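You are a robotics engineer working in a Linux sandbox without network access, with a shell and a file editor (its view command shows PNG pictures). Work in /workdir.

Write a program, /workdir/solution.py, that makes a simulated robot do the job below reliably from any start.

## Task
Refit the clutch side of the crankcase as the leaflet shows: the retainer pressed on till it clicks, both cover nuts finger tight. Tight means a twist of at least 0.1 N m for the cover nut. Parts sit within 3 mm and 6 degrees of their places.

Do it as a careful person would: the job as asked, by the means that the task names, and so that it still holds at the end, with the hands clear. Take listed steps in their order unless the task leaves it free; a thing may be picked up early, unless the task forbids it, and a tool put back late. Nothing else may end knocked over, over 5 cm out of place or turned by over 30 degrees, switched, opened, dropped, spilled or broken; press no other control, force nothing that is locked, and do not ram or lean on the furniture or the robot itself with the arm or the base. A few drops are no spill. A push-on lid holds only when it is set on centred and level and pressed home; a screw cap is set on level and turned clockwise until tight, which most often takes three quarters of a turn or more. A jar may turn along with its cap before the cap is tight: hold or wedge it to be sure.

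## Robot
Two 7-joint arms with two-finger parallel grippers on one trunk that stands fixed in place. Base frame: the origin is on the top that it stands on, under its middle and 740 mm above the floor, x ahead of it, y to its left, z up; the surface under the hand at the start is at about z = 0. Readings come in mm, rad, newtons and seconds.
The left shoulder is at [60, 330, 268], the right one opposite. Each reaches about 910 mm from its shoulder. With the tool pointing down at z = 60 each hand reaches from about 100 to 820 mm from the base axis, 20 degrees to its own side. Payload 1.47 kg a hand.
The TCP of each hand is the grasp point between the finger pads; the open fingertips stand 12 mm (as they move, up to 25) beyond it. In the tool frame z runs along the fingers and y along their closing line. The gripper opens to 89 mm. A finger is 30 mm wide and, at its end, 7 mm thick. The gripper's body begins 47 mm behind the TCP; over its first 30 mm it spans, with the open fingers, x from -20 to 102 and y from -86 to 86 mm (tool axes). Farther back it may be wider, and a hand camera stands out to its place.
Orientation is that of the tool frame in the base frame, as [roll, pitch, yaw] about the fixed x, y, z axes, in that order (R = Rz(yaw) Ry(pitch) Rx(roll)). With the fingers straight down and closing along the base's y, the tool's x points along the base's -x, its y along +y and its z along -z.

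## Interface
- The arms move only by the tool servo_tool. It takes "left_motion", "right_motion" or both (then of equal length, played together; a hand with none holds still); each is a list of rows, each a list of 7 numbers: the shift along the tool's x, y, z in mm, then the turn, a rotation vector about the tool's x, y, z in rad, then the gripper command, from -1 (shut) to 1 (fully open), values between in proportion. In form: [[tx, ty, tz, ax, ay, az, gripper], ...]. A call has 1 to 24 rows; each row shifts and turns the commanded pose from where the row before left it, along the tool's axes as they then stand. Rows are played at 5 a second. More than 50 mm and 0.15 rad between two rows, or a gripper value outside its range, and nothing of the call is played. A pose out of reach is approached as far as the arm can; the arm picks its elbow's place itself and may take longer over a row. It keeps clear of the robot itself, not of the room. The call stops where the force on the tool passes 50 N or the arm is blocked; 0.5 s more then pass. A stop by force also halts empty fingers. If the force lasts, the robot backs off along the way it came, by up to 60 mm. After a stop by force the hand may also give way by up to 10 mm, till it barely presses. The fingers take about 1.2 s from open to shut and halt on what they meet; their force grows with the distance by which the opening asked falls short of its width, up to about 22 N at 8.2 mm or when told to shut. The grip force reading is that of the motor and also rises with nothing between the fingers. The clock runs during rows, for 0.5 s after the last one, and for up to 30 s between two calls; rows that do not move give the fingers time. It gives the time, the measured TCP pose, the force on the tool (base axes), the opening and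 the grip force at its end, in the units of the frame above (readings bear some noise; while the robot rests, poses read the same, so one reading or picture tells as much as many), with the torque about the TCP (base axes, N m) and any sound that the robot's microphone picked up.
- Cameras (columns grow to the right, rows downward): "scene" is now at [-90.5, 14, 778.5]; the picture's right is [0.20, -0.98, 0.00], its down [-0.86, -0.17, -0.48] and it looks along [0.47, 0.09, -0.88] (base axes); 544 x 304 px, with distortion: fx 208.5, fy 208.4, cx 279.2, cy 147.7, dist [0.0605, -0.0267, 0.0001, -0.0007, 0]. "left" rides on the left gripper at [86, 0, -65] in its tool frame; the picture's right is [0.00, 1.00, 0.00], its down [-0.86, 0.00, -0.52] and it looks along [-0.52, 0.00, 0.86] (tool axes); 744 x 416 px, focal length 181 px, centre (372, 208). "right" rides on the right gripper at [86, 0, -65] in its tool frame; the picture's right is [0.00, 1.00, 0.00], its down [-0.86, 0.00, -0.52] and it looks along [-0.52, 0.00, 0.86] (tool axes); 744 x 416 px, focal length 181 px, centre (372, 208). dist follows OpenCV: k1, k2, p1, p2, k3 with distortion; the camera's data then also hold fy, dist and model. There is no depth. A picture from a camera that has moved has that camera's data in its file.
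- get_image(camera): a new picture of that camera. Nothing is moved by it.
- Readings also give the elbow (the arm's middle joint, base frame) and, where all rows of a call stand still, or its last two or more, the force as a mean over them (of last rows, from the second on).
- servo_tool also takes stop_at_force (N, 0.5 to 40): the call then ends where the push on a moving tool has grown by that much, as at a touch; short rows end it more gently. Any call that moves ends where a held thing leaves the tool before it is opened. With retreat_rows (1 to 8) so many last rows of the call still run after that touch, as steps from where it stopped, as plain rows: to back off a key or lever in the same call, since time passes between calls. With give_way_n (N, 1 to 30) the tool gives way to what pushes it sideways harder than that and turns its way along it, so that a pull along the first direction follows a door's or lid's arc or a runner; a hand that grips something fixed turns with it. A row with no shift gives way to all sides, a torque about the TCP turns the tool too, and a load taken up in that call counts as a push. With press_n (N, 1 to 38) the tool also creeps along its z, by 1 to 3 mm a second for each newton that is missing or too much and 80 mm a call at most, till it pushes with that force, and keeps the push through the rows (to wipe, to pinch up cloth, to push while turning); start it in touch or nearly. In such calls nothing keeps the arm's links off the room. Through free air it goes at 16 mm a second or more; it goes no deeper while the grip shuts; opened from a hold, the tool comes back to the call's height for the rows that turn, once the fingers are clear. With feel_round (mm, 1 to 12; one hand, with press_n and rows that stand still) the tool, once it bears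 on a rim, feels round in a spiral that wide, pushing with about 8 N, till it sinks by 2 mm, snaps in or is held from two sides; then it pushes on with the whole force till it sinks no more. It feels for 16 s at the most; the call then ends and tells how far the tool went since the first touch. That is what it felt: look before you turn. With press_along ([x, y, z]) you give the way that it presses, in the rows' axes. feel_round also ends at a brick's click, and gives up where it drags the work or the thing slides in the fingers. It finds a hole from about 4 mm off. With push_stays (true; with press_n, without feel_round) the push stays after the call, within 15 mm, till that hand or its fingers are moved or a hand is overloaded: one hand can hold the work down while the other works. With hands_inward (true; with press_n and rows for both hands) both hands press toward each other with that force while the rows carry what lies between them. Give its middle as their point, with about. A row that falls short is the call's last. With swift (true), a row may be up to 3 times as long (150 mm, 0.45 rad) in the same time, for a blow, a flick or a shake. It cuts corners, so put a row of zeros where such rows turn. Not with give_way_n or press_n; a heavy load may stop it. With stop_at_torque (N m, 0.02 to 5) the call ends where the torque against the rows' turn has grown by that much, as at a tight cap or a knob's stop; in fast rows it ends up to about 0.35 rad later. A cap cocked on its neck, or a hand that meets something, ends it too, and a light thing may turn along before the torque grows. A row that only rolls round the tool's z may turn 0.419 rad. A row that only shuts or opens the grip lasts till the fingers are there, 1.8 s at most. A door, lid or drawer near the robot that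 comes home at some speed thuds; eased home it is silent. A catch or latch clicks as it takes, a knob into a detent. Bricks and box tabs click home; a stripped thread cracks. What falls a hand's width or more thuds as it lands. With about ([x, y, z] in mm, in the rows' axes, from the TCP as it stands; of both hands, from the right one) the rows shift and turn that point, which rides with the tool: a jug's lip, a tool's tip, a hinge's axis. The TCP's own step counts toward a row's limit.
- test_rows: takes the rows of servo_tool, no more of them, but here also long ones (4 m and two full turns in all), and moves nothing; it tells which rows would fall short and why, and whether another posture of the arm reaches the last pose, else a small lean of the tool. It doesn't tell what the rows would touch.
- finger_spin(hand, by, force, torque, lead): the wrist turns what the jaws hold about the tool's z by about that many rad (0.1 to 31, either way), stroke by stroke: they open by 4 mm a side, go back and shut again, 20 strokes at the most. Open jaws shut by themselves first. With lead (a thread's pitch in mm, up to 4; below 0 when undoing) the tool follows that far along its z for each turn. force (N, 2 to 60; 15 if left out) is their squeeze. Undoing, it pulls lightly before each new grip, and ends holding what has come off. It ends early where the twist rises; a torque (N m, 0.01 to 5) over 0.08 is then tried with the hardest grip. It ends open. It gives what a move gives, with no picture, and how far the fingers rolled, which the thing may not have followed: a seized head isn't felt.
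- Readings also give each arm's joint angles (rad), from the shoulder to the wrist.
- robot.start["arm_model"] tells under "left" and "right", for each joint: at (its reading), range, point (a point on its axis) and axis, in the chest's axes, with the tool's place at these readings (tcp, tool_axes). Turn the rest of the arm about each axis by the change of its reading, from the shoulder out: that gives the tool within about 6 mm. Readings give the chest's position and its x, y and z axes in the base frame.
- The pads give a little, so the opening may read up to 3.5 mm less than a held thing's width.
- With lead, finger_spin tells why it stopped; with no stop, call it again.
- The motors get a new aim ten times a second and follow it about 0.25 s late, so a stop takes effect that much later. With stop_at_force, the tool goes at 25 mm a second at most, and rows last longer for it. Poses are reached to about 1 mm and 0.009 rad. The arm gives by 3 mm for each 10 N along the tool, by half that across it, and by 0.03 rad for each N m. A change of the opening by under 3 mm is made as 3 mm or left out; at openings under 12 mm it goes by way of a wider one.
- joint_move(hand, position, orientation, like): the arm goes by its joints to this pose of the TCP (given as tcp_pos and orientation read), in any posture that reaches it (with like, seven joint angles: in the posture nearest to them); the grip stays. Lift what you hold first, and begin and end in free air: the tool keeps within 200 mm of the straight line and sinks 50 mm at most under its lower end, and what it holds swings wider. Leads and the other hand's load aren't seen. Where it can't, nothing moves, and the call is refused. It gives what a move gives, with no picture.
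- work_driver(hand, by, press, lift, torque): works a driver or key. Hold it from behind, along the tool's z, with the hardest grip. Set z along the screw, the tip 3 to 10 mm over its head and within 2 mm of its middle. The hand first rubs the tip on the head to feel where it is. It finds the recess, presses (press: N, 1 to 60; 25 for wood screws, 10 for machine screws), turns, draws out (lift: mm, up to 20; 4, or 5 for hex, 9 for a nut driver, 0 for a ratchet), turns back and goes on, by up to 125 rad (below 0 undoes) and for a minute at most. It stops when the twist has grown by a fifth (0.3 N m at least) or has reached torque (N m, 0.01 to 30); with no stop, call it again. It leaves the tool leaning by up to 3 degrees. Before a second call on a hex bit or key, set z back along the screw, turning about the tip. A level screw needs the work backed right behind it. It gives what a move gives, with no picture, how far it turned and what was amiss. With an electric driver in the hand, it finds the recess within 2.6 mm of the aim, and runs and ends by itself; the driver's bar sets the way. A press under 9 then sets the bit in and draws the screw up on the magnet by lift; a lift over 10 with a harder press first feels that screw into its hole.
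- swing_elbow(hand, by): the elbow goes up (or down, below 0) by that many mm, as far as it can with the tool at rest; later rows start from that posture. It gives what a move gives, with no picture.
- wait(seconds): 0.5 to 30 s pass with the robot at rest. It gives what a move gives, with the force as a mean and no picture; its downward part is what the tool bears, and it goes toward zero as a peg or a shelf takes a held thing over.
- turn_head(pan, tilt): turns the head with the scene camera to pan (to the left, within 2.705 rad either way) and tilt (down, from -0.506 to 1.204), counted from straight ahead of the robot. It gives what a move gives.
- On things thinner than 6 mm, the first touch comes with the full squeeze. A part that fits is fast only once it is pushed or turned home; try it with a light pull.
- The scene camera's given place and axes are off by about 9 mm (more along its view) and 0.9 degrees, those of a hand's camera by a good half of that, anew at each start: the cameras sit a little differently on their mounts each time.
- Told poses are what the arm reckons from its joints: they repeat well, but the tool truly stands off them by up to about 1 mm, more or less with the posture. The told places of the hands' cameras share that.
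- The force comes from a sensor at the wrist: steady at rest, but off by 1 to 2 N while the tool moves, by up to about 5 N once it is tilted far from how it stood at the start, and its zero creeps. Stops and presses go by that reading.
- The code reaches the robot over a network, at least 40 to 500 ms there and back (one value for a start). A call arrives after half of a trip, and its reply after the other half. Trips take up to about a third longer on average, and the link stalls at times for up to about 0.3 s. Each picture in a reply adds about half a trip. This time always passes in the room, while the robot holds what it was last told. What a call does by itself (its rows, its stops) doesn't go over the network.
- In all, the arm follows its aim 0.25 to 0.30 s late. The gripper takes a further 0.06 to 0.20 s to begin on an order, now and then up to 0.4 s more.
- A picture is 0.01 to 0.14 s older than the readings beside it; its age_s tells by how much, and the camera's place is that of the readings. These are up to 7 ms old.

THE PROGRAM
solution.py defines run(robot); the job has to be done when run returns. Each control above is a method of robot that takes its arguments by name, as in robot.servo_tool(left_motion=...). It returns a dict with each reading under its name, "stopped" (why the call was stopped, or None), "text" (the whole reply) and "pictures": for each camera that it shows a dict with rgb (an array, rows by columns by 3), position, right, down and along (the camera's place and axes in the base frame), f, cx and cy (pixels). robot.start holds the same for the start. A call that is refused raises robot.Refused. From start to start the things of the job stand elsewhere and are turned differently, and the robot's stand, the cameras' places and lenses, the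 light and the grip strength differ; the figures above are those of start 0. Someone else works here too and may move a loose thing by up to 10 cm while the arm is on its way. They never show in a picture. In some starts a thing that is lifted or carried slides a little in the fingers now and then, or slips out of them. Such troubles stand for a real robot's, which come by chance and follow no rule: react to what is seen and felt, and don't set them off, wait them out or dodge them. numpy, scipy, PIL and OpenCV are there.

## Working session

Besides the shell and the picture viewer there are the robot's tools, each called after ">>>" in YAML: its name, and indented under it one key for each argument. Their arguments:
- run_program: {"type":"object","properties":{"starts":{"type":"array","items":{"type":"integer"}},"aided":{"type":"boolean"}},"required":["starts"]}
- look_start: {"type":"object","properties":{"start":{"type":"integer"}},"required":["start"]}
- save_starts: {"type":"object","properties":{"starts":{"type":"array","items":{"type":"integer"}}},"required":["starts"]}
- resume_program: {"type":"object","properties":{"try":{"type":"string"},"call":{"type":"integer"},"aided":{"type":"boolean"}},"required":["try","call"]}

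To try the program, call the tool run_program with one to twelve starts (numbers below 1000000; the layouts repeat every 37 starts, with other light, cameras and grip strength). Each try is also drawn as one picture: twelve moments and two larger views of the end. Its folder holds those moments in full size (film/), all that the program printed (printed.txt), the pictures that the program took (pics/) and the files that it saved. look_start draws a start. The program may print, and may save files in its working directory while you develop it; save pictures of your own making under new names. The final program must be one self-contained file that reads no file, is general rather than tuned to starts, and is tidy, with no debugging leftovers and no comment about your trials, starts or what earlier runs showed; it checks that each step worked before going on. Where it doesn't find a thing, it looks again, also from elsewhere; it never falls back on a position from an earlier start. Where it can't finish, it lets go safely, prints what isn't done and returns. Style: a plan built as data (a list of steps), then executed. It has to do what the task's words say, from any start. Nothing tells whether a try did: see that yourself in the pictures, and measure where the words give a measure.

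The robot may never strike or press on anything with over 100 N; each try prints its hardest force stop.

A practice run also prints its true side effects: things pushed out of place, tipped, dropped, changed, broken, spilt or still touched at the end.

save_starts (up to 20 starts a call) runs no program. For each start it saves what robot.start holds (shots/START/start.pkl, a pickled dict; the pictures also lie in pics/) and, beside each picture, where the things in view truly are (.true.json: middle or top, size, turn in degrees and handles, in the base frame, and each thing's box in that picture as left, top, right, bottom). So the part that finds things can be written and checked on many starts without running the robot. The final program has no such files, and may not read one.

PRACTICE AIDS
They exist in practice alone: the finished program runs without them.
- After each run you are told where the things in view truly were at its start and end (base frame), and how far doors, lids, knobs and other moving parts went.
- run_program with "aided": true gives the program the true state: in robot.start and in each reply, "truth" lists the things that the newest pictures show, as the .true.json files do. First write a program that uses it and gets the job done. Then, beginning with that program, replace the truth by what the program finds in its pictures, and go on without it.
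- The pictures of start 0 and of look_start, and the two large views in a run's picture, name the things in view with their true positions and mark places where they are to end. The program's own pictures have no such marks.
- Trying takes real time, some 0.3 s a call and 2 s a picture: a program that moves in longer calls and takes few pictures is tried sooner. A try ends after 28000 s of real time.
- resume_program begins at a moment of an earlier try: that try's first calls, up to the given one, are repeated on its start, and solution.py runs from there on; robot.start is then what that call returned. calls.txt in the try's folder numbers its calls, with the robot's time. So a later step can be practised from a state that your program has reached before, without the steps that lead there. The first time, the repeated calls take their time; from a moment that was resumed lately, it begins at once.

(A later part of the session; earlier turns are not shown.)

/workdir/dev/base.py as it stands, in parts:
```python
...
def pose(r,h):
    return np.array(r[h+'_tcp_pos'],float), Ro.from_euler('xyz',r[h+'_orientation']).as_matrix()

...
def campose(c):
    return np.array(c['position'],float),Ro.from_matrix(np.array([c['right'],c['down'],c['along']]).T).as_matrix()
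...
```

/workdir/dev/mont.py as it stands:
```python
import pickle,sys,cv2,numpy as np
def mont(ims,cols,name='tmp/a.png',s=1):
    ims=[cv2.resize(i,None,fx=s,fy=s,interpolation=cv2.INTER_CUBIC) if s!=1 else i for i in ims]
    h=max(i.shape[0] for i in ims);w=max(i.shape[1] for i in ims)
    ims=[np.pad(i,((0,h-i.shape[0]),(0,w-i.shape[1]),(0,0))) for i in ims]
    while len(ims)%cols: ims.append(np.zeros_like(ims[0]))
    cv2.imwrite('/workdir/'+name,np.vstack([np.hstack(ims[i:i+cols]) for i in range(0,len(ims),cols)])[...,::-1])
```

```bash
cd /workdir; head -34 runs/007_start0/printed.txt | cut -c1-130;  python3 -c "
import sys;sys.path.insert(0,'dev')
from mont import *
S=pickle.load(open('runs/007_start0/shots.pkl','rb'))
print([(i,s['tag']) for i,s in enumerate(S)])
def proj(pic,P):
    d=np.array(P)-pic['position'];z=d@pic['along'];return pic['cx']+pic['f']*(d@pic['right'])/z,pic['cy']+pic['f']*(d@pic['down'])/z
ims=[]
for i,P,w in [(19,(440,345,70),80),(20,(440,345,70),80),(23,(440,345,70),80),(10,(440,345,70),80),(26,(252,455,13),90),(27,(252,455,13),90),(30,(279,397,6),30),(31,(279,397,6),30),(34,(210,331,7),30),(35,(210,331,7),30),(9,(350,280,70),90),(12,(350,280,70),90)]:
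    u,v=proj(S[i]['pic'],P);im=cv2.getRectSubPix(S[i]['pic']['rgb'],(2*w,2*w),(u,v));ims.append(cv2.resize(im,(400,400),interpolation=cv2.INTER_CUBIC))
mont(ims,4)
"
```

```text
right [ 330. -150.  380.] [ 0.5 -0.1  0. ] [ 1. -0. -1.] [0.4, 0.1, 0.1] 88.7 [ 0.6 -0.5 -0.   2.1 -0.   1.6 -2.5] 2.1
left [309. 305. 335.] [ 0.2  0.4 -0.2] [ 1.  2. -0.] [0.1, 0.1, 0.1] 88.7 [-0.1 -0.8  0.1  2.4  0.1  1.6 -0. ] 7.4
    cam [-0.32  0.95  0.02] [-1.1   4.89 -0.24]
    read [ 0.4  0.5 -0.2] [-1.59  2.    0.  ]
    cam [-0.21  0.96  0.01] [-1.01  4.75 -0.31]
    read [ 0.4  0.5 -0.2] [-1.59  2.    0.  ]
    cam [-0.21  0.96  0.01] [-1.01  4.75 -0.31]
    read [ 0.4  0.5 -0.2] [-1.59  2.    0.  ]
left [309. 305. 235.] [0.5 0.3 0.2] [-2. -2.  2.] [0.0, 0.0, 0.2] 88.7 [-0.1 -0.8  0.2  2.7  0.1  1.3 -0. ] 13.8
    cam [-0.3   0.81  0.13] [-1.01  1.56  0.28]
    read [0.5 0.4 0.3] [-1.59 -2.    2.  ]
    cam [-0.29  0.8   0.22] [-0.98  1.33  0.37]
    read [0.5 0.4 0.3] [-1.59 -2.    2.  ]
    cam [-0.29  0.8   0.22] [-0.98  1.33  0.37]
    read [0.5 0.4 0.3] [-1.59 -2.    2.  ]
left [368.5 329.3 165. ] [0.6 0.2 0.4] [0. 3. 2.] [-0.1, -0.2, 0.3] 88.7 [ 0.  -0.5 -0.   2.7 -0.   0.9 -0.7] 20.8
    cam [0.   0.78 0.52] [1.3  3.82 0.24]
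left [393.9 341.  165. ] [0.5 0.3 0. ] [ 0. -6.  3.] [-0.2, -0.3, 0.0] 88.7 [ 0.2 -0.4 -0.2  2.6 -0.1  0.9 -1.5] 23.4
    cam [0.06 1.14 0.27] [ 0.95 -3.21  0.81]
left [420.1 330.8 165. ] [0.9 0.5 0.5] [-0. -2.  2.] [0.0, -0.2, 0.1] 88.7 [ 0.3 -0.3 -0.3  2.5 -0.1  0.9 -2.2] 26.1
    cam [0.68 0.91 0.18] [ 0.87 -2.03  0.53]
left [398. 201. 135.] [ 0.2  0.1 -0.3] [-0.  2.  1.] [-0.1, 0.1, 0.2] 88.7 [ 0.4 -0.2 -0.   2.6  0.   0.8 -1.2] 28.8
    cam [-0.11  0.89 -0.2 ] [ 1.1   3.06 -0.6 ]
left [471.7 234.8 135. ] [ 0.7  0.2 -0.1] [-3. -0. -1.] [-0.1, 0.0, 0.1] 88.7 [ 0.2 -0.  -0.   2.4  0.   0.8 -0.5] 31.4
    cam [-0.05  1.21  0.  ] [-1.05  2.56 -3.25]
left [499.  304.8 135. ] [0.3 0.9 0. ] [-6.  0. -2.] [0.0, -0.2, 0.2] 88.7 [ 0.2  0.  -0.1  2.3  0.   0.8  0. ] 34.1
    cam [-0.46  1.17  0.02] [-5.17  2.51 -3.44]
left [470.5 376.5 135. ] [0.2 0.6 0.1] [ 0. -3.  3.] [0.0, -0.3, 0.3] 88.7 [ 0.1 -0.1 -0.2  2.4 -0.   0.8  0.7] 36.8
    cam [-0.77  1.05  0.11] [-1.01 -0.85  1.08]
left [396.3 409.  135. ] [-0.3  0.5 -0.2] [-2. -4.  4.] [0.0, -0.1, 0.0] 88.7 [-0.1 -0.3 -0.2  2.6 -0.1  0.8  1.4] 39.5
    cam [-0.83  0.42 -0.04] [-3.01 -2.11  2.24]
left [417.8 277.2 165. ] [ 0.7  0.3 -0.2] [-3. -4. -0.] [-0.2, 0.0, 0.1] 88.7 [-0.  -0.3  0.2  2.5  0.1  0.9  2.4] 42.1
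    cam [ 0.16  0.56 -0.41] [-4.36 -5.42 -0.56]
left [394.6 269.  165. ] [ 0.2 -0.  -0.2] [-2. -6.  4.] [-0.1, 0.1, 0.2] 88.7 [ 0.1 -0.4  0.1  2.6  0.   0.9  1.7] 44.8
[(0, 'case'), (1, 'case'), (2, 'case'), (3, 'case'), (4, 'case'), (5, 'case'), (6, 'case'), (7, 'case'), (8, 'case'), (9, 'case side'), (10, 'case side'), (11, 'case side'), (12, 'case side'), (13, 'case side'), (14, 'case'), (15, 'case'), (16, 'case'), (17, 'case'), (18, 'shaft'), (19, 'shaft'), (20, 'shaft'), (21, 'shaft'), (22, 'shaft'), (23, 'shaft'), (24, 'shaft'), (25, 'clutch drum'), (26, 'clutch drum'), (27, 'clutch drum'), (28, 'clutch drum'), (29, 'cover nut'), (30, 'cover nut'), (31, 'cover nut'), (32, 'cover nut'), (33, 'needle bearing'), (34, 'needle bearing'), (35, 'needle bearing'), (36, 'needle bearing')]
```

View /workdir/tmp/a.png

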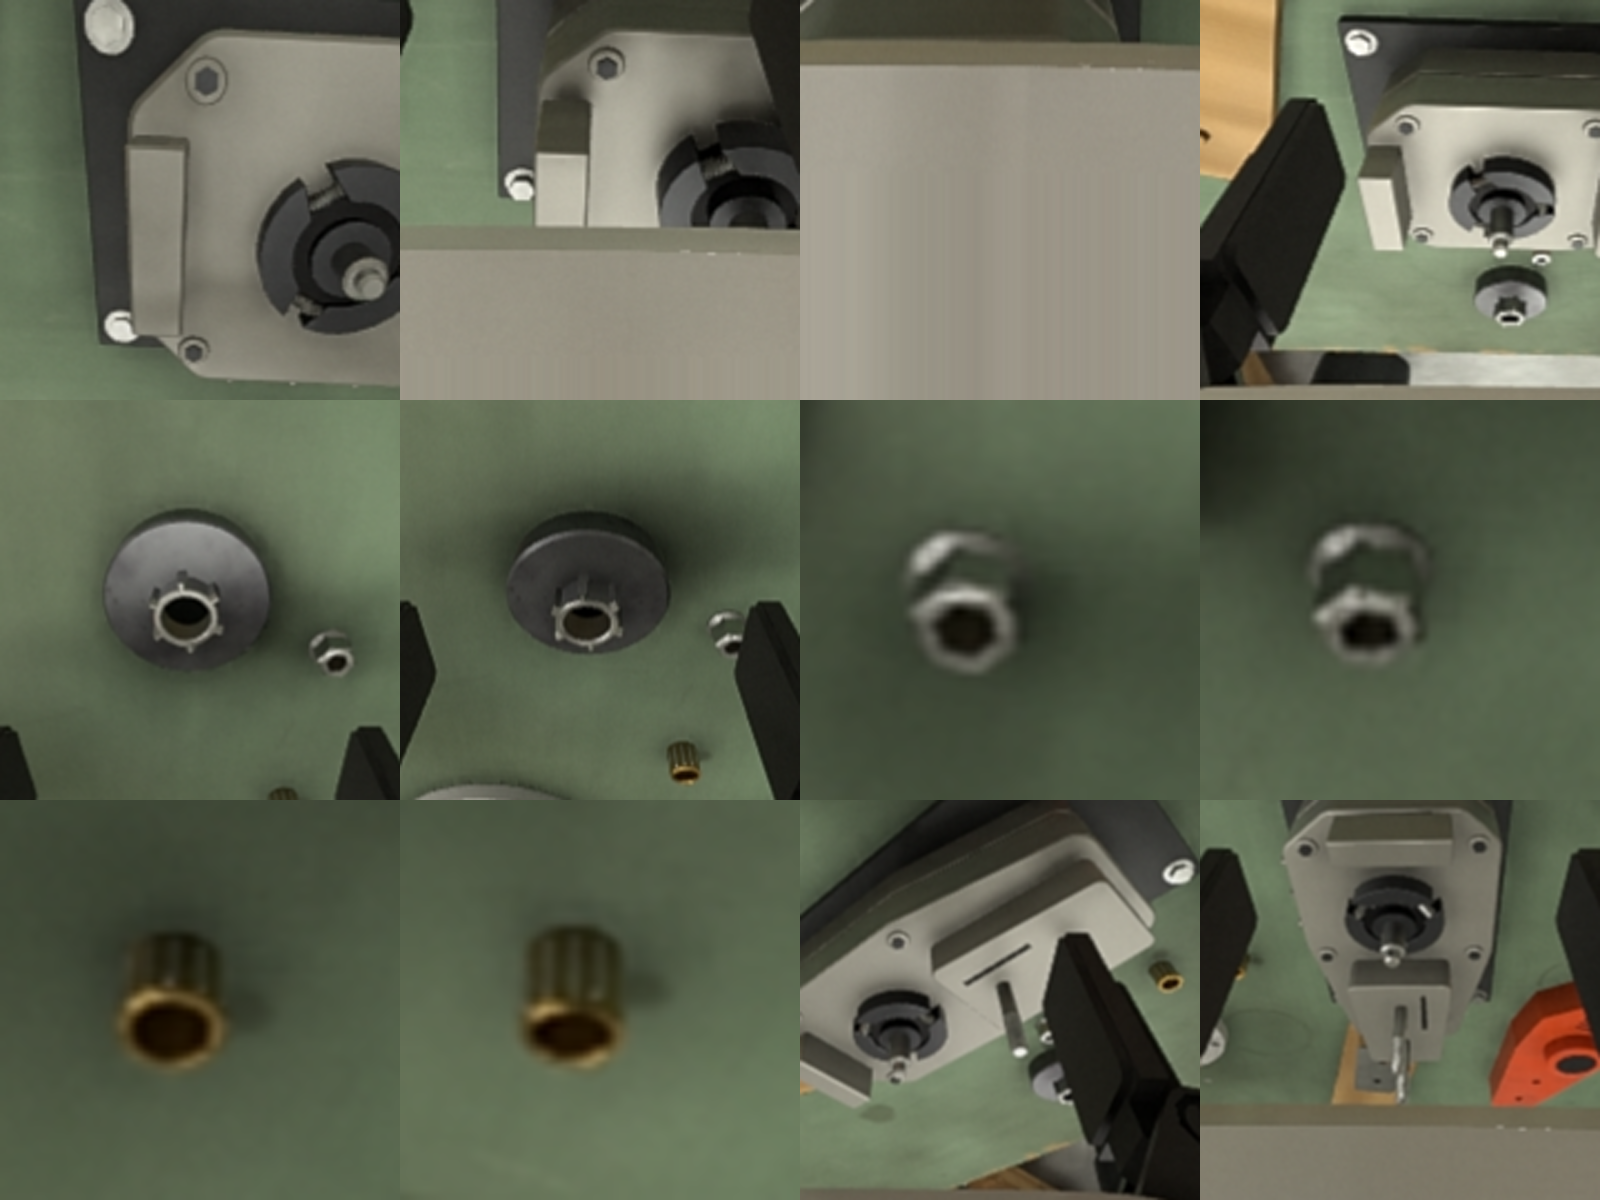

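```bash
cd /workdir; cat > dev/ba0.py <<'EOF'
import sys;sys.path.insert(0,'/workdir/dev')
from base import *
import cv2
from scipy.optimize import least_squares
np.set_printoptions(precision=3,suppress=True,linewidth=200)
S=pickle.load(open('runs/007_start0/shots.pkl','rb'))
S=[s for i,s in enumerate(S) if i not in(1,2,4,5)]
# told camera relative to the reading
D=[]
for s in S:
    p,R=pose(s['r'],'left');pc,C=campose(s['pic']);D.append(np.r_[R.T@(pc-p),Ro.from_matrix(R.T@C).as_euler('xyz')*1e3])
print(np.mean(D,0),np.std(D,0))
sift=cv2.SIFT_create(contrastThreshold=.015)
F=[]
for s in S:
    g=cv2.cvtColor(s['pic']['rgb'],cv2.COLOR_RGB2GRAY);m=np.full(g.shape,255,np.uint8);m[345:]=0;m[240:,100:310]=0;m[240:,430:640]=0
    k,d=sift.detectAndCompute(g,m);F.append((np.array([x.pt for x in k])-.25,d))
P=[campose(s['pic']) for s in S]
def rays(x,i,uv):
    pc=np.array([P[j][0] for j in i]);C=np.array([P[j][1] for j in i])
    o=pc+C@x[:3];d=(uv-[372+x[8],208+x[9]])/(181.1*(1+x[6]));d=d*(1+x[7]*(d**2).sum(1,keepdims=True))
    d=np.c_[d,np.ones(len(d))];d=np.einsum('nij,nj->ni',C@Ro.from_rotvec(x[3:6]).as_matrix(),d)
    return o,d/np.linalg.norm(d,axis=1)[:,None]
def tri(x,M):
    o1,d1=rays(x,M[:,0].astype(int),M[:,2:4]);o2,d2=rays(x,M[:,1].astype(int),M[:,4:6])
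    n=np.cross(d1,d2);nn=np.linalg.norm(n,axis=1);b=o2-o1
    t1=(np.cross(b,d2)*n).sum(1)/nn**2;t2=(np.cross(b,d1)*n).sum(1)/nn**2
    return (b*n).sum(1)/nn/np.hypot(t1,t2)*181,(o1+d1*t1[:,None]+o2+d2*t2[:,None])/2,nn
M=[];bf=cv2.BFMatcher()
for i in range(len(S)):
    for j in range(i):
        for a,b in bf.knnMatch(F[i][1],F[j][1],k=2):
            if a.distance<.7*b.distance: M.append([i,j,*F[i][0][a.queryIdx],*F[j][0][a.trainIdx]])
M=np.array(M);x=np.zeros(10);e,X,nn=tri(x,M)
M=M[(abs(e)<8)&(X[:,2]>-30)&(X[:,2]<270)&(nn>.1)];print(len(M))
for free in [[0,1,2,3,4,5],[0,1,2,3,4,5,6],[0,1,2,3,4,5,6,7],list(range(10))]:
    def f(y):
        x=np.zeros(10);x[free]=y;return tri(x,M)[0]
    r=least_squares(f,np.zeros(len(free)),loss='cauchy',f_scale=.4,x_scale=np.array([1,1,1,.01,.01,.01,.01,.01,1,1])[free])
    x=np.zeros(10);x[free]=r.x;e,X,nn=tri(x,M);g=(abs(e)<.7)&(abs(X[:,2])<8)&(nn>.3)
    print(x*[1,1,1,1e3,1e3,1e3,100,100,1,1],r.cost,np.median(abs(r.fun)),'table z',np.median(X[g,2]),g.sum())
EOF
python3 dev/ba0.py
```

```text
[  86.242   -0.426  -64.779 -544.116   -0.186 1571.877] [0.362 0.388 0.193 0.87  1.098 0.516]
4289
[ 5.642 -0.461 -3.95   5.056 -9.419  0.88   0.     0.     0.     0.   ] 371.1440083987143 0.21894186477012026 table z -0.5110810111900008 391
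[ 5.646 -0.44  -4.043  5.092 -9.421  0.882  0.043  0.     0.     0.   ] 371.11741934864483 0.21816778968307537 table z -0.4743705157760587 391
[ 5.64  -0.446 -4.051  5.108 -9.395  0.896  0.033 -0.018  0.     0.   ] 371.0839198304819 0.21855462551415597 table z -0.5178454552569747 390
[ 5.25  -0.815 -3.656  6.855 -9.788  0.742 -0.084 -0.008 -0.508 -0.617] 368.3025770119543 0.20940438378041365 table z -0.5326235605137484 394
```

```bash
cd /workdir; cat > dev/v0.py <<'EOF'
import sys;sys.path.insert(0,'/workdir/dev')
from base import *
from mont import mont
import cv2
np.set_printoptions(precision=2,suppress=True,linewidth=200)
S7=pickle.load(open('/workdir/runs/007_start0/shots.pkl','rb'));S5=pickle.load(open('/workdir/runs/005_start0/shots.pkl','rb'))
X0=np.array([5.3,-.75,-3.75,.0068,-.0097,.0008])
class V:
    def __init__(s,pic,x=X0):
        p,C=campose(pic);s.p=p+C@x[:3];s.C=C@Ro.from_rotvec(x[3:]).as_matrix();s.rgb=pic['rgb']
    def proj(s,P):
        d=(np.asarray(P,float)-s.p)@s.C;return d[...,:2]/d[...,2:]*181.1+[371.5,207.5]
    def ortho(s,c,yaw,z,w,h,res):
        u,v=np.meshgrid((np.arange(int(w/res))+.5)*res-w/2,h/2-(np.arange(int(h/res))+.5)*res)
        P=np.stack([c[0]+u*np.cos(yaw)-v*np.sin(yaw),c[1]+u*np.sin(yaw)+v*np.cos(yaw),z+0*u],-1)
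        return cv2.remap(s.rgb,s.proj(P).astype(np.float32),None,cv2.INTER_CUBIC)
def grid(im,w,h,res,step=10,c=(0,0)):
    im=im.copy()
    for x in np.arange(-400,401,step):
        u=int((x-c[0]+w/2)/res); cv2.line(im,(u,0),(u,8),(255,255,0)); 
        if x%(2*step)==0: cv2.putText(im,str(x),(u-10,22),0,.4,(255,255,0))
        v=int((h/2-x+c[1])/res); cv2.line(im,(0,v),(8,v),(255,255,0))
        if x%(2*step)==0: cv2.putText(im,str(x),(10,v+4),0,.4,(255,255,0))
        for y in np.arange(-400,401,step):
            cv2.circle(im,(u,int((h/2-y+c[1])/res)),1,(0,255,255),-1)
    return im
EOF
cat >> dev/ba0.py <<'EOF'
g=(abs(e)<.5)&(nn>.35)&(np.linalg.norm(X[:,:2]-[385,295],axis=1)<130)
h,b=np.histogram(X[g,2],np.arange(-3.5,120));print([(int(round(a+.5)),int(n)) for a,n in zip(b,h) if n>2])
EOF
python3 dev/ba0.py | tail -1
python3 -c "
import sys;sys.path.insert(0,'dev')
from v0 import *
ims=[grid(V(S7[3]['pic']).ortho((385,295),np.radians(44),z,320,200,.4),320,200,.4) for z in (8,54)]
mont(ims,2)
"
```

```text
[(-1, 3), (0, 3), (7, 3), (9, 6), (11, 4), (49, 3), (51, 3), (52, 3), (54, 15), (55, 15), (61, 3), (62, 5), (63, 14), (64, 3), (68, 5), (69, 18), (70, 17), (71, 10)]
```

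View /workdir/tmp/a.png

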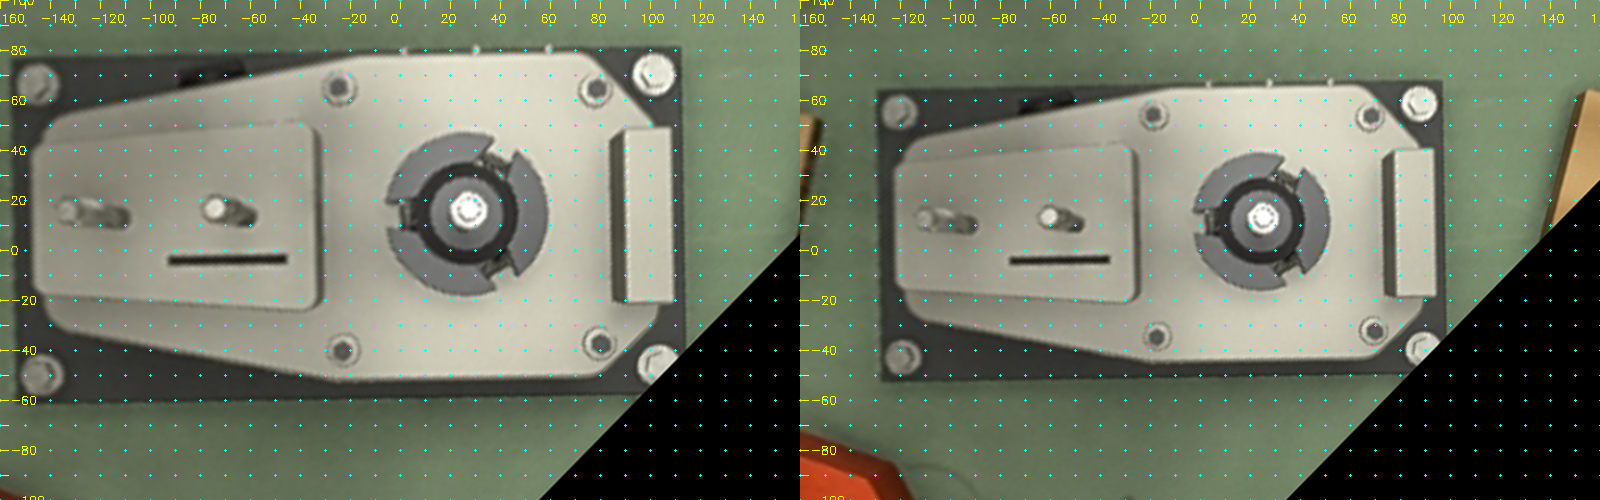

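```bash
cd /workdir; cat >> dev/v0.py <<'EOF'
def plane(v,o,a,b,w,h,res):
    u,t=np.meshgrid((np.arange(int(w/res))+.5)*res-w/2,h/2-(np.arange(int(h/res))+.5)*res)
    P=np.array(o)+u[...,None]*np.array(a)+t[...,None]*np.array(b)
    return cv2.remap(v.rgb,v.proj(P).astype(np.float32),None,cv2.INTER_CUBIC)
def Rz(a): return Ro.from_rotvec([0,0,a]).as_matrix()
EOF
python3 -c "
import sys;sys.path.insert(0,'dev')
from v0 import *
O=np.array([394.7,321,0]);R=Rz(np.radians(225))
ims=[]
for s in [S7[10],S7[21],S7[13],S5[9]]:
    im=plane(V(s['pic']),O+R@[55,0,80],R[:,0],[0,0,1],160,80,.2);ims.append(grid(im,160,80,.2,c=(55,80)))
for s,z in [(S7[7],70),(S5[2],70),(S7[7],54),(S5[2],54)]:
    x=80 if z==70 else 0
    im=plane(V(s['pic']),O+R@[x,0,z],R[:,0],R[:,1],160,120 if z==54 else 80,.2);ims.append(grid(im,160,120 if z==54 else 80,.2,c=(x,0)))
cv2.imwrite('tmp/a.png',np.vstack([np.hstack(ims[i:i+2]) for i in (0,2,4,6)])[...,::-1])
"
```

```text
(no output)
```

View /workdir/tmp/a.png

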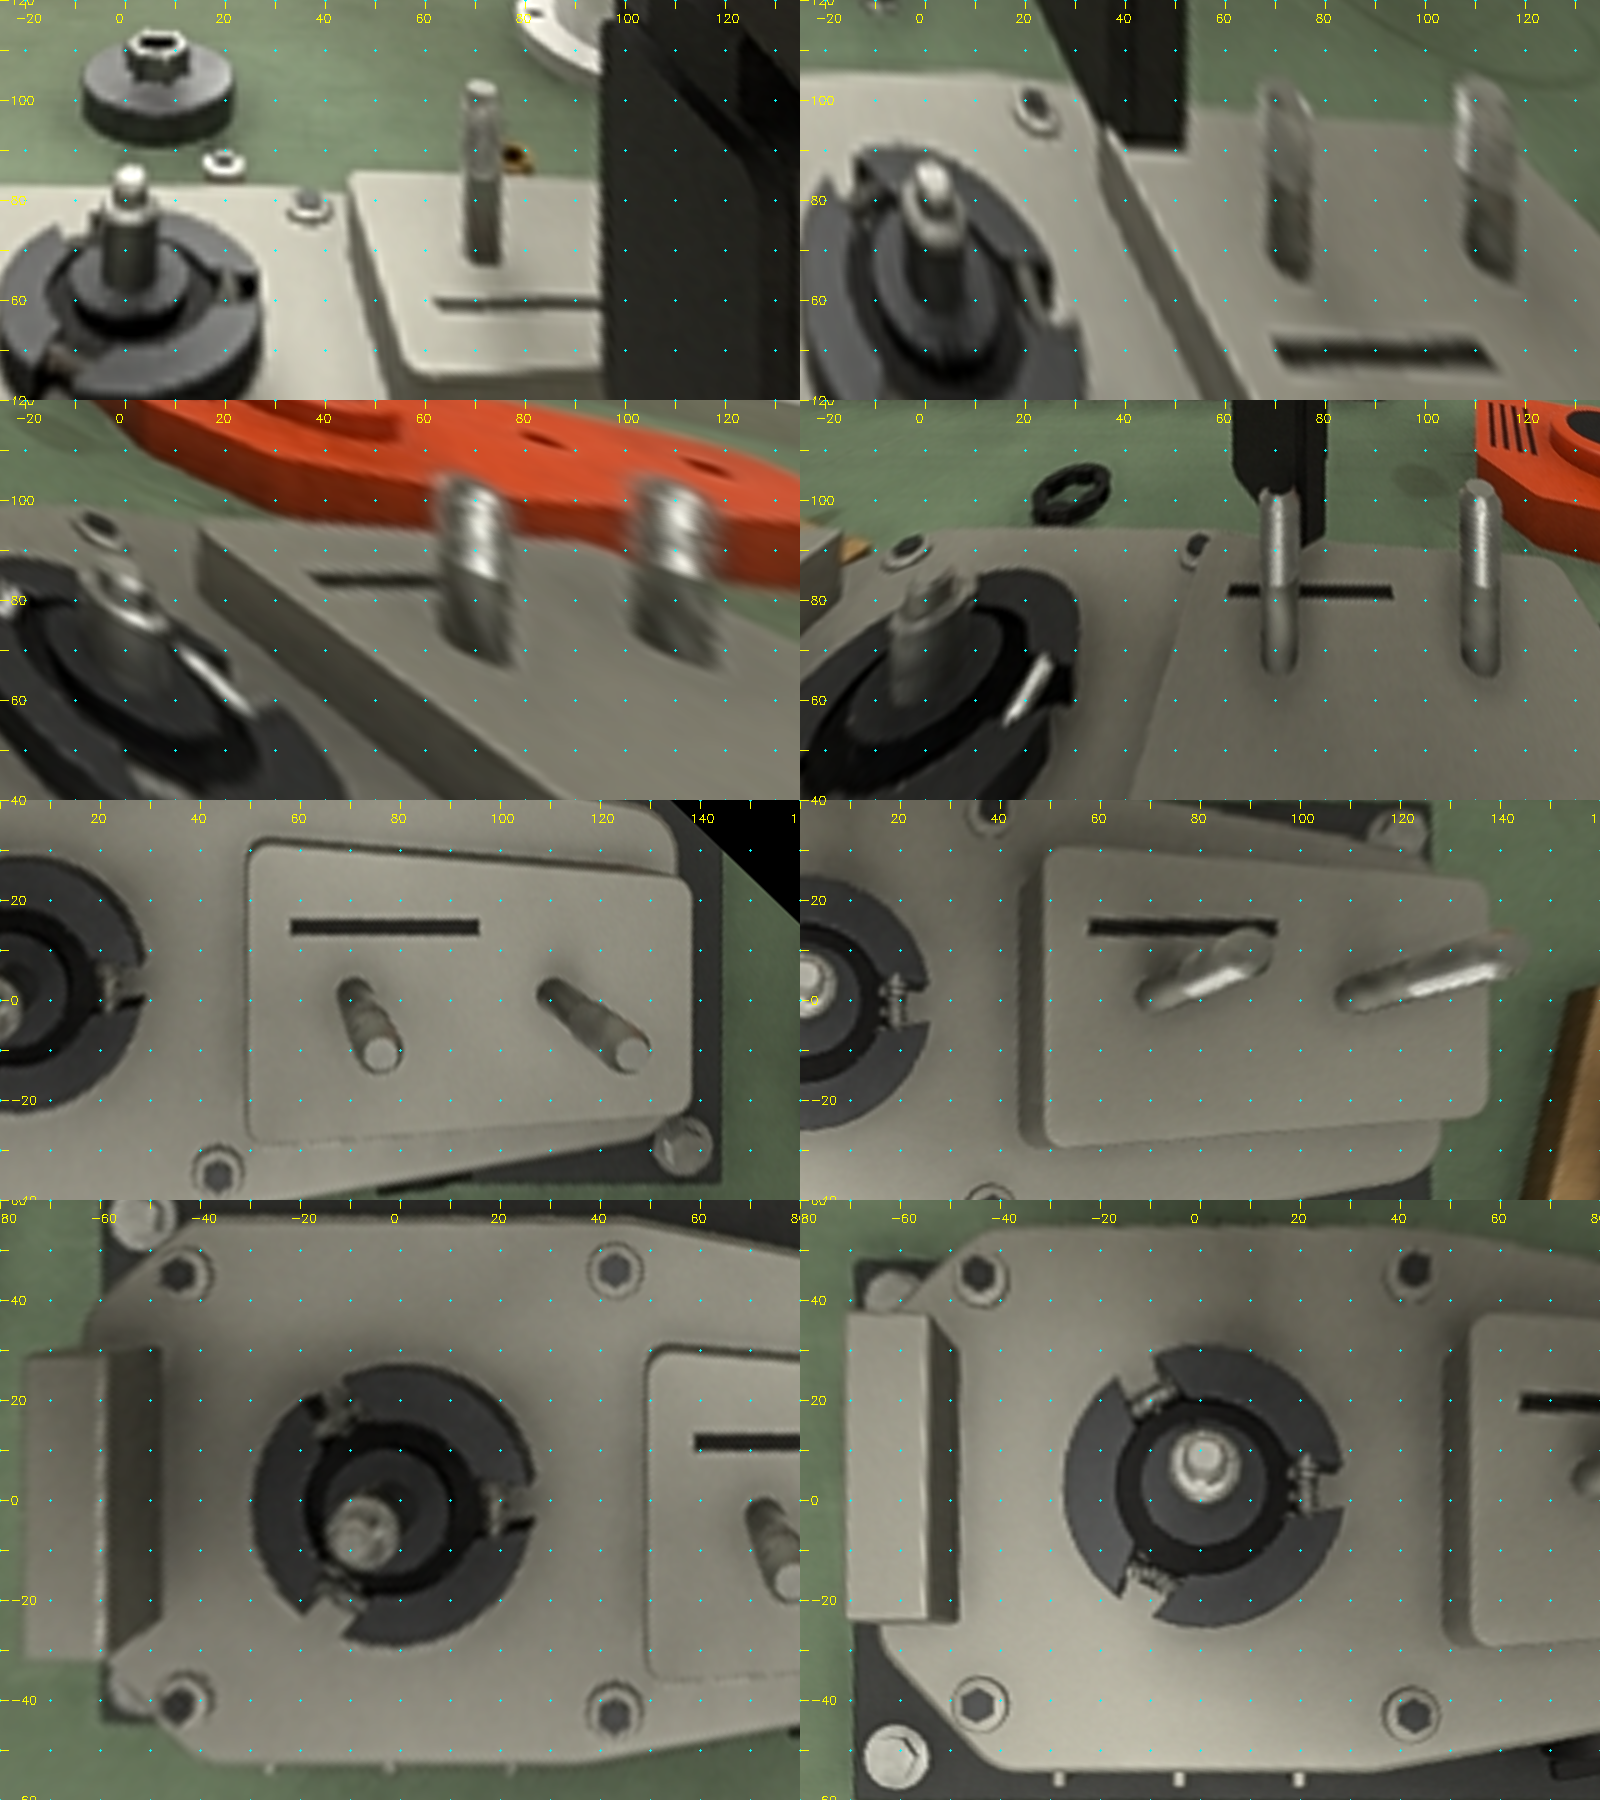

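```bash
cd /workdir; python3 -c "
import sys;sys.path.insert(0,'dev')
from base import *
D=[]
for s in range(37):
    d=pickle.load(open(f'shots/{s}/start.pkl','rb'))
    for h in ['left','right']:
        p,R=pose(d,h);pc,C=campose(d['pictures'][h]);D.append(np.r_[R.T@(pc-p),Ro.from_matrix(R.T@C).as_euler('xyz')*1e3])
print(np.median(D,0).round(2),np.std(D,0).round(2))
"
cat > dev/p1_geom.py <<'EOF'
import cv2
import numpy as np
from scipy import ndimage
from scipy.spatial.transform import Rotation

UP = np.array([0.0, 0.0, 1.0])


# ---------------------------------------------------------------- poses (4 x 4, mm)

def frame(at=(0, 0, 0), turn=(0, 0, 0)):
    """The pose with its origin at `at`, turned by a rotation vector or matrix."""
    pose = np.eye(4)
    turn = np.asarray(turn, float)
    pose[:3, :3] = turn if turn.ndim == 2 else cv2.Rodrigues(turn)[0]
    pose[:3, 3] = at
    return pose


def inverse(pose):
    return frame(-pose[:3, :3].T @ pose[:3, 3], pose[:3, :3].T)


def carry(pose, points):
    return np.asarray(points, float) @ pose[:3, :3].T + pose[:3, 3]


def nudged(pose, step):
    """The pose shifted by step[:3] and turned about its origin by step[3:], in the outer axes."""
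    return frame(pose[:3, 3] + step[:3], frame(turn=step[3:6])[:3, :3] @ pose[:3, :3])


def shifted(pose, by):
    return frame(pose[:3, 3] + by, pose[:3, :3])


def rotvec(matrix):
    return Rotation.from_matrix(matrix[:3, :3]).as_rotvec()


def heading(vector):
    return float(np.arctan2(vector[1], vector[0]))


def tilt_of(pose):
    return float(np.arccos(np.clip(pose[2, 2], -1, 1)))


def wrap(angle, period=2 * np.pi):
    return (angle + period / 2) % period - period / 2


def norm(vector):
    return np.linalg.norm(vector, axis=-1)


def polygon(radius, sides, at=(0, 0), phase=0.0):
    angle = phase + np.arange(sides) * 2 * np.pi / sides
    return np.c_[np.cos(angle), np.sin(angle)] * radius + at


def mirrored(half):
    """A counter-clockwise outline from its corners at y > 0, given by falling x."""
    return np.array(list(half) + [(x, -y) for x, y in reversed(half)], float)


# ---------------------------------------------------------------- shapes

class Shape:
    """The edges that a camera sees of a thing, and the convex solids that hide them."""

    def __init__(self, pitch):
        self.pitch = pitch
        self.edges = np.zeros((0, 7))        # point, tangent, 1 if darker within, -1 if brighter
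        self.flanks = np.zeros((0, 4))       # point on a round solid's axis, radius
        self.solids = []                     # outline, foot, top

    def _add(self, points, tangents, z, dark):
        rows = np.zeros((len(points), 7))
        rows[:, :2], rows[:, 2], rows[:, 3:5], rows[:, 6] = points, z, tangents, dark
        self.edges = np.vstack([self.edges, rows])
        return self

    def line(self, a, b, z, dark=0, gap=0.0):
        a, b = np.asarray(a, float), np.asarray(b, float)
        length = norm(b - a)
        if length <= 2 * gap:
            return self
        count = max(1, round((length - 2 * gap) / self.pitch))
        along = gap + (np.arange(count) + 0.5) / count * (length - 2 * gap)
        return self._add(a + np.outer(along, b - a) / length, (b - a) / length, z, dark)

    def outline(self, corners, z, dark=0, gap=0.0):
        for a, b in zip(corners, np.roll(corners, -1, axis=0)):
            self.line(a, b, z, dark, gap)
        return self

    def circle(self, radius, z, at=(0, 0), dark=0, count=None, arc=(0, 2 * np.pi)):
        count = count or max(8, round((arc[1] - arc[0]) * radius / self.pitch))
        angle = arc[0] + (np.arange(count) + 0.5) / count * (arc[1] - arc[0])
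        out = np.c_[np.cos(angle), np.sin(angle)]
        return self._add(out * radius + at, out[:, ::-1] * (-1, 1), z, dark)

    def block(self, corners, foot, top):
        self.solids.append((np.asarray(corners, float), foot, top))
        return self

    def rod(self, radius, foot, top, at=(0, 0), flanks=True):
        count = round((top - foot) / self.pitch) if flanks else 0
        rows = [(*at, foot + (k + 0.5) / count * (top - foot), radius) for k in range(count)]
        self.flanks = np.vstack([self.flanks, np.reshape(rows, (-1, 4))])
        return self.block(polygon(radius, 16, at), foot, top)

    def hides(self, points, eye, skin=0.3):
        """Which of the points a solid hides from the eye; all in the shape's frame."""
        hidden = np.zeros(len(points), bool)
        for corners, foot, top in self.solids:
            side = np.roll(corners, -1, axis=0) - corners
            out = np.c_[side[:, 1], -side[:, 0], np.zeros(len(side))] / norm(side)[:, None]
            limit = np.r_[(out[:, :2] * corners).sum(1), top, -foot] - skin
            out = np.vstack([out, UP, -UP])
            room, rate = limit - points @ out.T, (eye - points) @ out.T
            when = room / np.where(np.abs(rate) < 1e-9, 1e-9, rate)
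            enter = np.where(rate <= -1e-9, when, 0).max(1)
            hidden |= enter < np.where(rate > -1e-9, when, 1).min(1)
        return hidden

    def seen_from(self, eye):
        """The edges that show from the eye, with the flanks of the round solids."""
        rows = [self.edges]
        toward = eye[:2] - self.flanks[:, :2]
        across = np.c_[-toward[:, 1], toward[:, 0]] / (norm(toward)[:, None] + 1e-9)
        steep = norm(toward) < 0.2 * np.abs(eye[2] - self.flanks[:, 2])
        for side in (1, -1):
            flank = np.zeros((len(toward), 7))
            flank[:, :3], flank[:, 5] = self.flanks[:, :3], 1
            flank[:, :2] += side * across * self.flanks[:, 3:]
            rows.append(flank[~steep])
        rows = np.vstack(rows)
        return rows[~self.hides(rows[:, :3], eye)]

    def corners(self):
        return np.vstack([np.c_[corners, np.full(len(corners), z)]
                          for corners, foot, top in self.solids for z in (foot, top)])
EOF
cat > dev/dimfit.py <<'EOF'
import sys;sys.path.insert(0,'/workdir/dev')
from p1_geom import *
import pickle
from mont import mont
from scipy.optimize import least_squares
np.set_printoptions(precision=2,suppress=True,linewidth=200)
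CEN=np.array([371.5,207.5]);F=181.1
def told(pic): return frame(pic['position'],Rotation.from_matrix(np.array([pic['right'],pic['down'],pic['along']]).T).as_matrix())
def proj(T,P):
    d=carry(T,P);return d[:,:2]/d[:,2:]*F+CEN
def find(img,uv,n,dark,rng):
    t=np.arange(-rng-1.5,rng+1.6,.5);tan=n[:,::-1]*(-1,1)
    pr=0
    for k in (-.7,0,.7):
        m=(uv[:,None]+t[None,:,None]*n[:,None]+k*tan[:,None]).astype(np.float32);pr=pr+cv2.remap(img,m,None,cv2.INTER_CUBIC)/3
    d=pr[:,2:]-pr[:,:-2];t=t[1:-1]
    g=np.sqrt((d**2).mean(2));g=np.where(dark[:,None]*d.mean(2)>0,0,g)
    pk=(g[:,1:-1]>=g[:,2:])&(g[:,1:-1]>g[:,:-2]);sc=pk*g[:,1:-1]*np.exp(-.5*(t[1:-1]/rng)**2*2)
    k=sc.argmax(1)+1;i=np.arange(len(k));a,b,c=g[i,k-1],g[i,k],g[i,k+1]
    return t[k]+.25*(a-c)/np.minimum(a-2*b+c,-1e-6),np.where(sc.max(1)>0,b,0)
def allrows(sh,eye):
    rows=[sh.edges];toward=eye[:2]-sh.flanks[:,:2];across=np.c_[-toward[:,1],toward[:,0]]/(norm(toward)[:,None]+1e-9)
    for side in (1,-1):
        f=np.zeros((len(toward),7));f[:,:3]=sh.flanks[:,:3];f[:,5]=1;f[:,:2]+=side*across*sh.flanks[:,3:];rows.append(f)
    return np.vstack(rows)
def fit(build,D,free,pics,tf,x,sig,rngs=(4,3,2,1.5,1.5),mask=None):
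    imgs=[p['rgb'].astype(np.float32) for p in pics];D=dict(D);x=np.array(x,float);x0=x.copy()
    for rng in rngs:
        sh=build(D);obs=[]
        for i,img in enumerate(imgs):
            T=tf(x,i);eye=inverse(T)[:3,3];E=allrows(sh,eye);uv=proj(T,E[:,:3])
            ok=~sh.hides(E[:,:3],eye)&(uv[:,0]>5)&(uv[:,0]<738)&(uv[:,1]>5)&(uv[:,1]<340)&(carry(T,E[:,:3])[:,2]>20)
            ok&=~((uv[:,1]>240)&(abs(uv[:,0]-372)>60)) if mask is None else mask(i,E,uv)
            ok=np.where(ok)[0]
            if not len(ok): obs.append(None);continue
            t=proj(T,E[ok,:3]+.1*E[ok,3:6])-uv[ok];t/=norm(t)[:,None];n=t[:,::-1]*(1,-1)
            o,g=find(img,uv[ok],n,E[ok,6],rng);obs.append((ok,uv[ok]+o[:,None]*n,n,np.sqrt(np.clip((g-3)/15,0,1))))
        nE=len(allrows(sh,eye))
        for k in range(3):
            def res(dx,dd):
                s=sh2 if dd is None else build({**D,dd[0]:D[dd[0]]+dd[1]});r=[]
                for i,ob in enumerate(obs):
                    if ob is None: continue
                    T=tf(x+dx,i);E=allrows(s,inverse(T)[:3,3])
                    if len(E)!=nE: return None
                    r.append(((proj(T,E[ob[0],:3])-ob[1])*ob[2]).sum(1)*ob[3])
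                return np.concatenate(r)
            sh2=build(D);r=res(0*x,None)
            if r is None: break
            J=[(res(np.eye(len(x))[j]*sig[j]*1e-3,None)-r)/1e-3 for j in range(len(x))]
            for f in free:
                a=res(0*x,(f,1e-4));J.append(((a-r) if a is not None else (r-res(0*x,(f,-1e-4))))/1e-4*3)
            J=np.array(J).T;w=1/(1+(r/(.25*rng))**2)/.5**2
            pr=np.r_[(x-x0)/sig,np.zeros(len(free))]
            Hh=J.T@(J*w[:,None])+np.eye(J.shape[1]);st=-np.linalg.solve(Hh,J.T@(w*r)+pr)
            x+=st[:len(x)]*sig
            for f,s in zip(free,st[len(x):]): D[f]+=3*s
    sd=3*np.sqrt(np.diag(np.linalg.inv(Hh)))[len(x):]
    print('median res',np.median(abs(r[r!=0])).round(3),' '.join('%s=%.2f(%.2f)'%(f,D[f],s) for f,s in zip(free,sd)))
    return D,x
def overlay(pic,T,sh,size=500,pad=8,box=None):
    E=sh.seen_from(inverse(T)[:3,3]);uv=proj(T,E[:,:3]);lo=np.maximum(uv.min(0),0)-pad;hi=np.minimum(uv.max(0),(744,416))+pad;c=(lo+hi)/2;s=size/(hi-lo).max()
    im=cv2.warpAffine(pic['rgb'],np.array([[s,0,size/2-s*c[0]],[0,s,size/2-s*c[1]]]),(size,size),flags=cv2.INTER_CUBIC)
    for p in (uv-c)*s+size/2:
        if abs(p).max()<5000: cv2.circle(im,(int(round(p[0])),int(round(p[1]))),1,(255,0,255),-1)
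    return im
S7=pickle.load(open('/workdir/runs/007_start0/shots.pkl','rb'));S5=pickle.load(open('/workdir/runs/005_start0/shots.pkl','rb'))
EYE0=np.array([5.3,-.75,-3.75,.0068,-.0097,.0008])
EOF
cat > dev/fitcase.py <<'EOF'
from dimfit import *
def build(d):
    s=Shape(3.0)
    base=mirrored([(d['bx1'],d['by']),(d['bx0'],d['by'])]);s.block(base,0,d['bz']).outline(base,d['bz'],1,2)
    for x in (d['wx0'],d['wx1']):
        for y in (d['wy'],-d['wy']): s.circle(d['wr'],d['wz'],(x,y),-1,16)
    deck=mirrored([(d['dx0'],d['dy0']),(d['dx1'],d['dy1']),(d['dx2'],d['dy1']),(d['dx3'],d['dy3'])]);s.block(deck,8,d['dz']).outline(deck,d['dz'],-1,10)
    for x in (d['sx0'],d['sx1']):
        for y in (d['sy'],-d['sy']): s.circle(d['sr'],d['sz'],(x,y),1,12)
    pad=mirrored([(d['px1'],d['py1']),(d['px0'],d['py0'])]);s.block(pad,50,d['pz']).outline(pad,d['pz'],0,6)
    s.outline([(d['lx0'],d['ly0']),(d['lx1'],d['ly0']),(d['lx1'],d['ly1']),(d['lx0'],d['ly1'])],d['lz'],1,.5)
    wall=mirrored([(d['ax1'],d['ay']),(d['ax0'],d['ay'])]);s.block(wall,50,d['az']).outline(wall,d['az'],0,2)
    s.rod(d['cr'],52,d['cz'],flanks=False)
    for k in range(3):
        a=k*2*np.pi/3
        s.circle(d['cr'],d['cz'],dark=1,arc=(a+.25,a+2*np.pi/3-.25),count=14).circle(d['ci'],d['cz'],dark=1,arc=(a+.4,a+2*np.pi/3-.4),count=8)
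    s.circle(d['hr'],d['hz'],dark=-1,count=20)
    s.rod(d['r1'],64,78).circle(d['r1'],d['z1'],count=16).rod(d['r2'],78,83,flanks=False).circle(d['r3'],d['z2'],count=12)
    for x in (d['t0'],d['t1']):
        s.rod(d['tr0'],71,82,(x,0)).rod(d['tr'],86,100,(x,0)).circle(d['tr2'],d['tz'],(x,0),count=12)
    return s
D=dict(bx0=-79,bx1=189,by=70,bz=8,wx0=-68,wx1=178,wy=59,wr=8.5,wz=9.5,dx0=146,dy0=34,dx1=40,dy1=54,dx2=-42,dx3=-65,dy3=30,dz=53,sx0=-44,sx1=42,sy=43.5,sr=3,sz=55,px0=49,px1=137,py0=30,py1=23,pz=70,lx0=57,lx1=95,ly0=12,ly1=15.3,lz=70,ax0=-60,ax1=-48,ay=27,az=72,cr=26,cz=62.5,ci=16,hr=11.5,hz=63,r1=6,z1=78,r2=3.5,r3=3,z2=85,t0=70,t1=110,tr0=3.5,tr=4,tr2=3,tz=102)
pics=[S7[i]['pic'] for i in (3,6,7,8,9,10,11,12,13,14,15,16,17,18,19,21,22)]+[S5[i]['pic'] for i in (1,2,3,4,8,9)]
TT=[told(p) for p in pics]
def tf(x,i): return inverse(nudged(TT[i],x[9+6*i:15+6*i])@frame(x[3:6],x[6:9]))@frame((x[0],x[1],0),(0,0,x[2]))
if __name__=='__main__':
    x=np.r_[394.7,319.7,np.radians(225),EYE0,np.zeros(6*len(pics))];sig=np.r_[5,5,.1,5,5,.3,.01,.01,.01,np.tile([.3,.3,.3,.001,.001,.001],len(pics))]
    D,x=fit(build,D,list(D),pics,tf,x,sig,(5,4,3,2,1.5,1.5))
    print(x[:9]*[1,1,57.296,1,1,1,1e3,1e3,1e3]);print(x[9:].reshape(-1,6).std(0)*[1,1,1,1e3,1e3,1e3])
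    pickle.dump((D,x),open('/workdir/tmp/case.pkl','wb'))
    mont([overlay(pics[i],tf(x,i),build(D),750) for i in (2,5,18,22)],2)
EOF
cd dev; time python3 fitcase.py
```

```text
[ 8.61000e+01 -1.20000e-01 -6.48000e+01 -5.43580e+02 -6.00000e-02
  1.57074e+03] [0.63 0.52 0.85 1.09 1.02 0.97]Traceback (most recent call last):
  File "/workdir/dev/fitcase.py", line 28, in <module>
    D,x=fit(build,D,list(D),pics,tf,x,sig,(5,4,3,2,1.5,1.5))
        ~~~^^^^^^^^^^^^^^^^^^^^^^^^^^^^^^^^^^^^^^^^^^^^^^^^^
  File "/workdir/dev/dimfit.py", line 59, in fit
    print('median res',np.median(abs(r[r!=0])).round(3),' '.join('%s=%.2f(%.2f)'%(f,D[f],s) for f,s in zip(free,sd)))
                                     ~^^^^^^
TypeError: 'NoneType' object is not subscriptable

real	0m12.070s
user	0m12.650s
sys	0m0.650s
```

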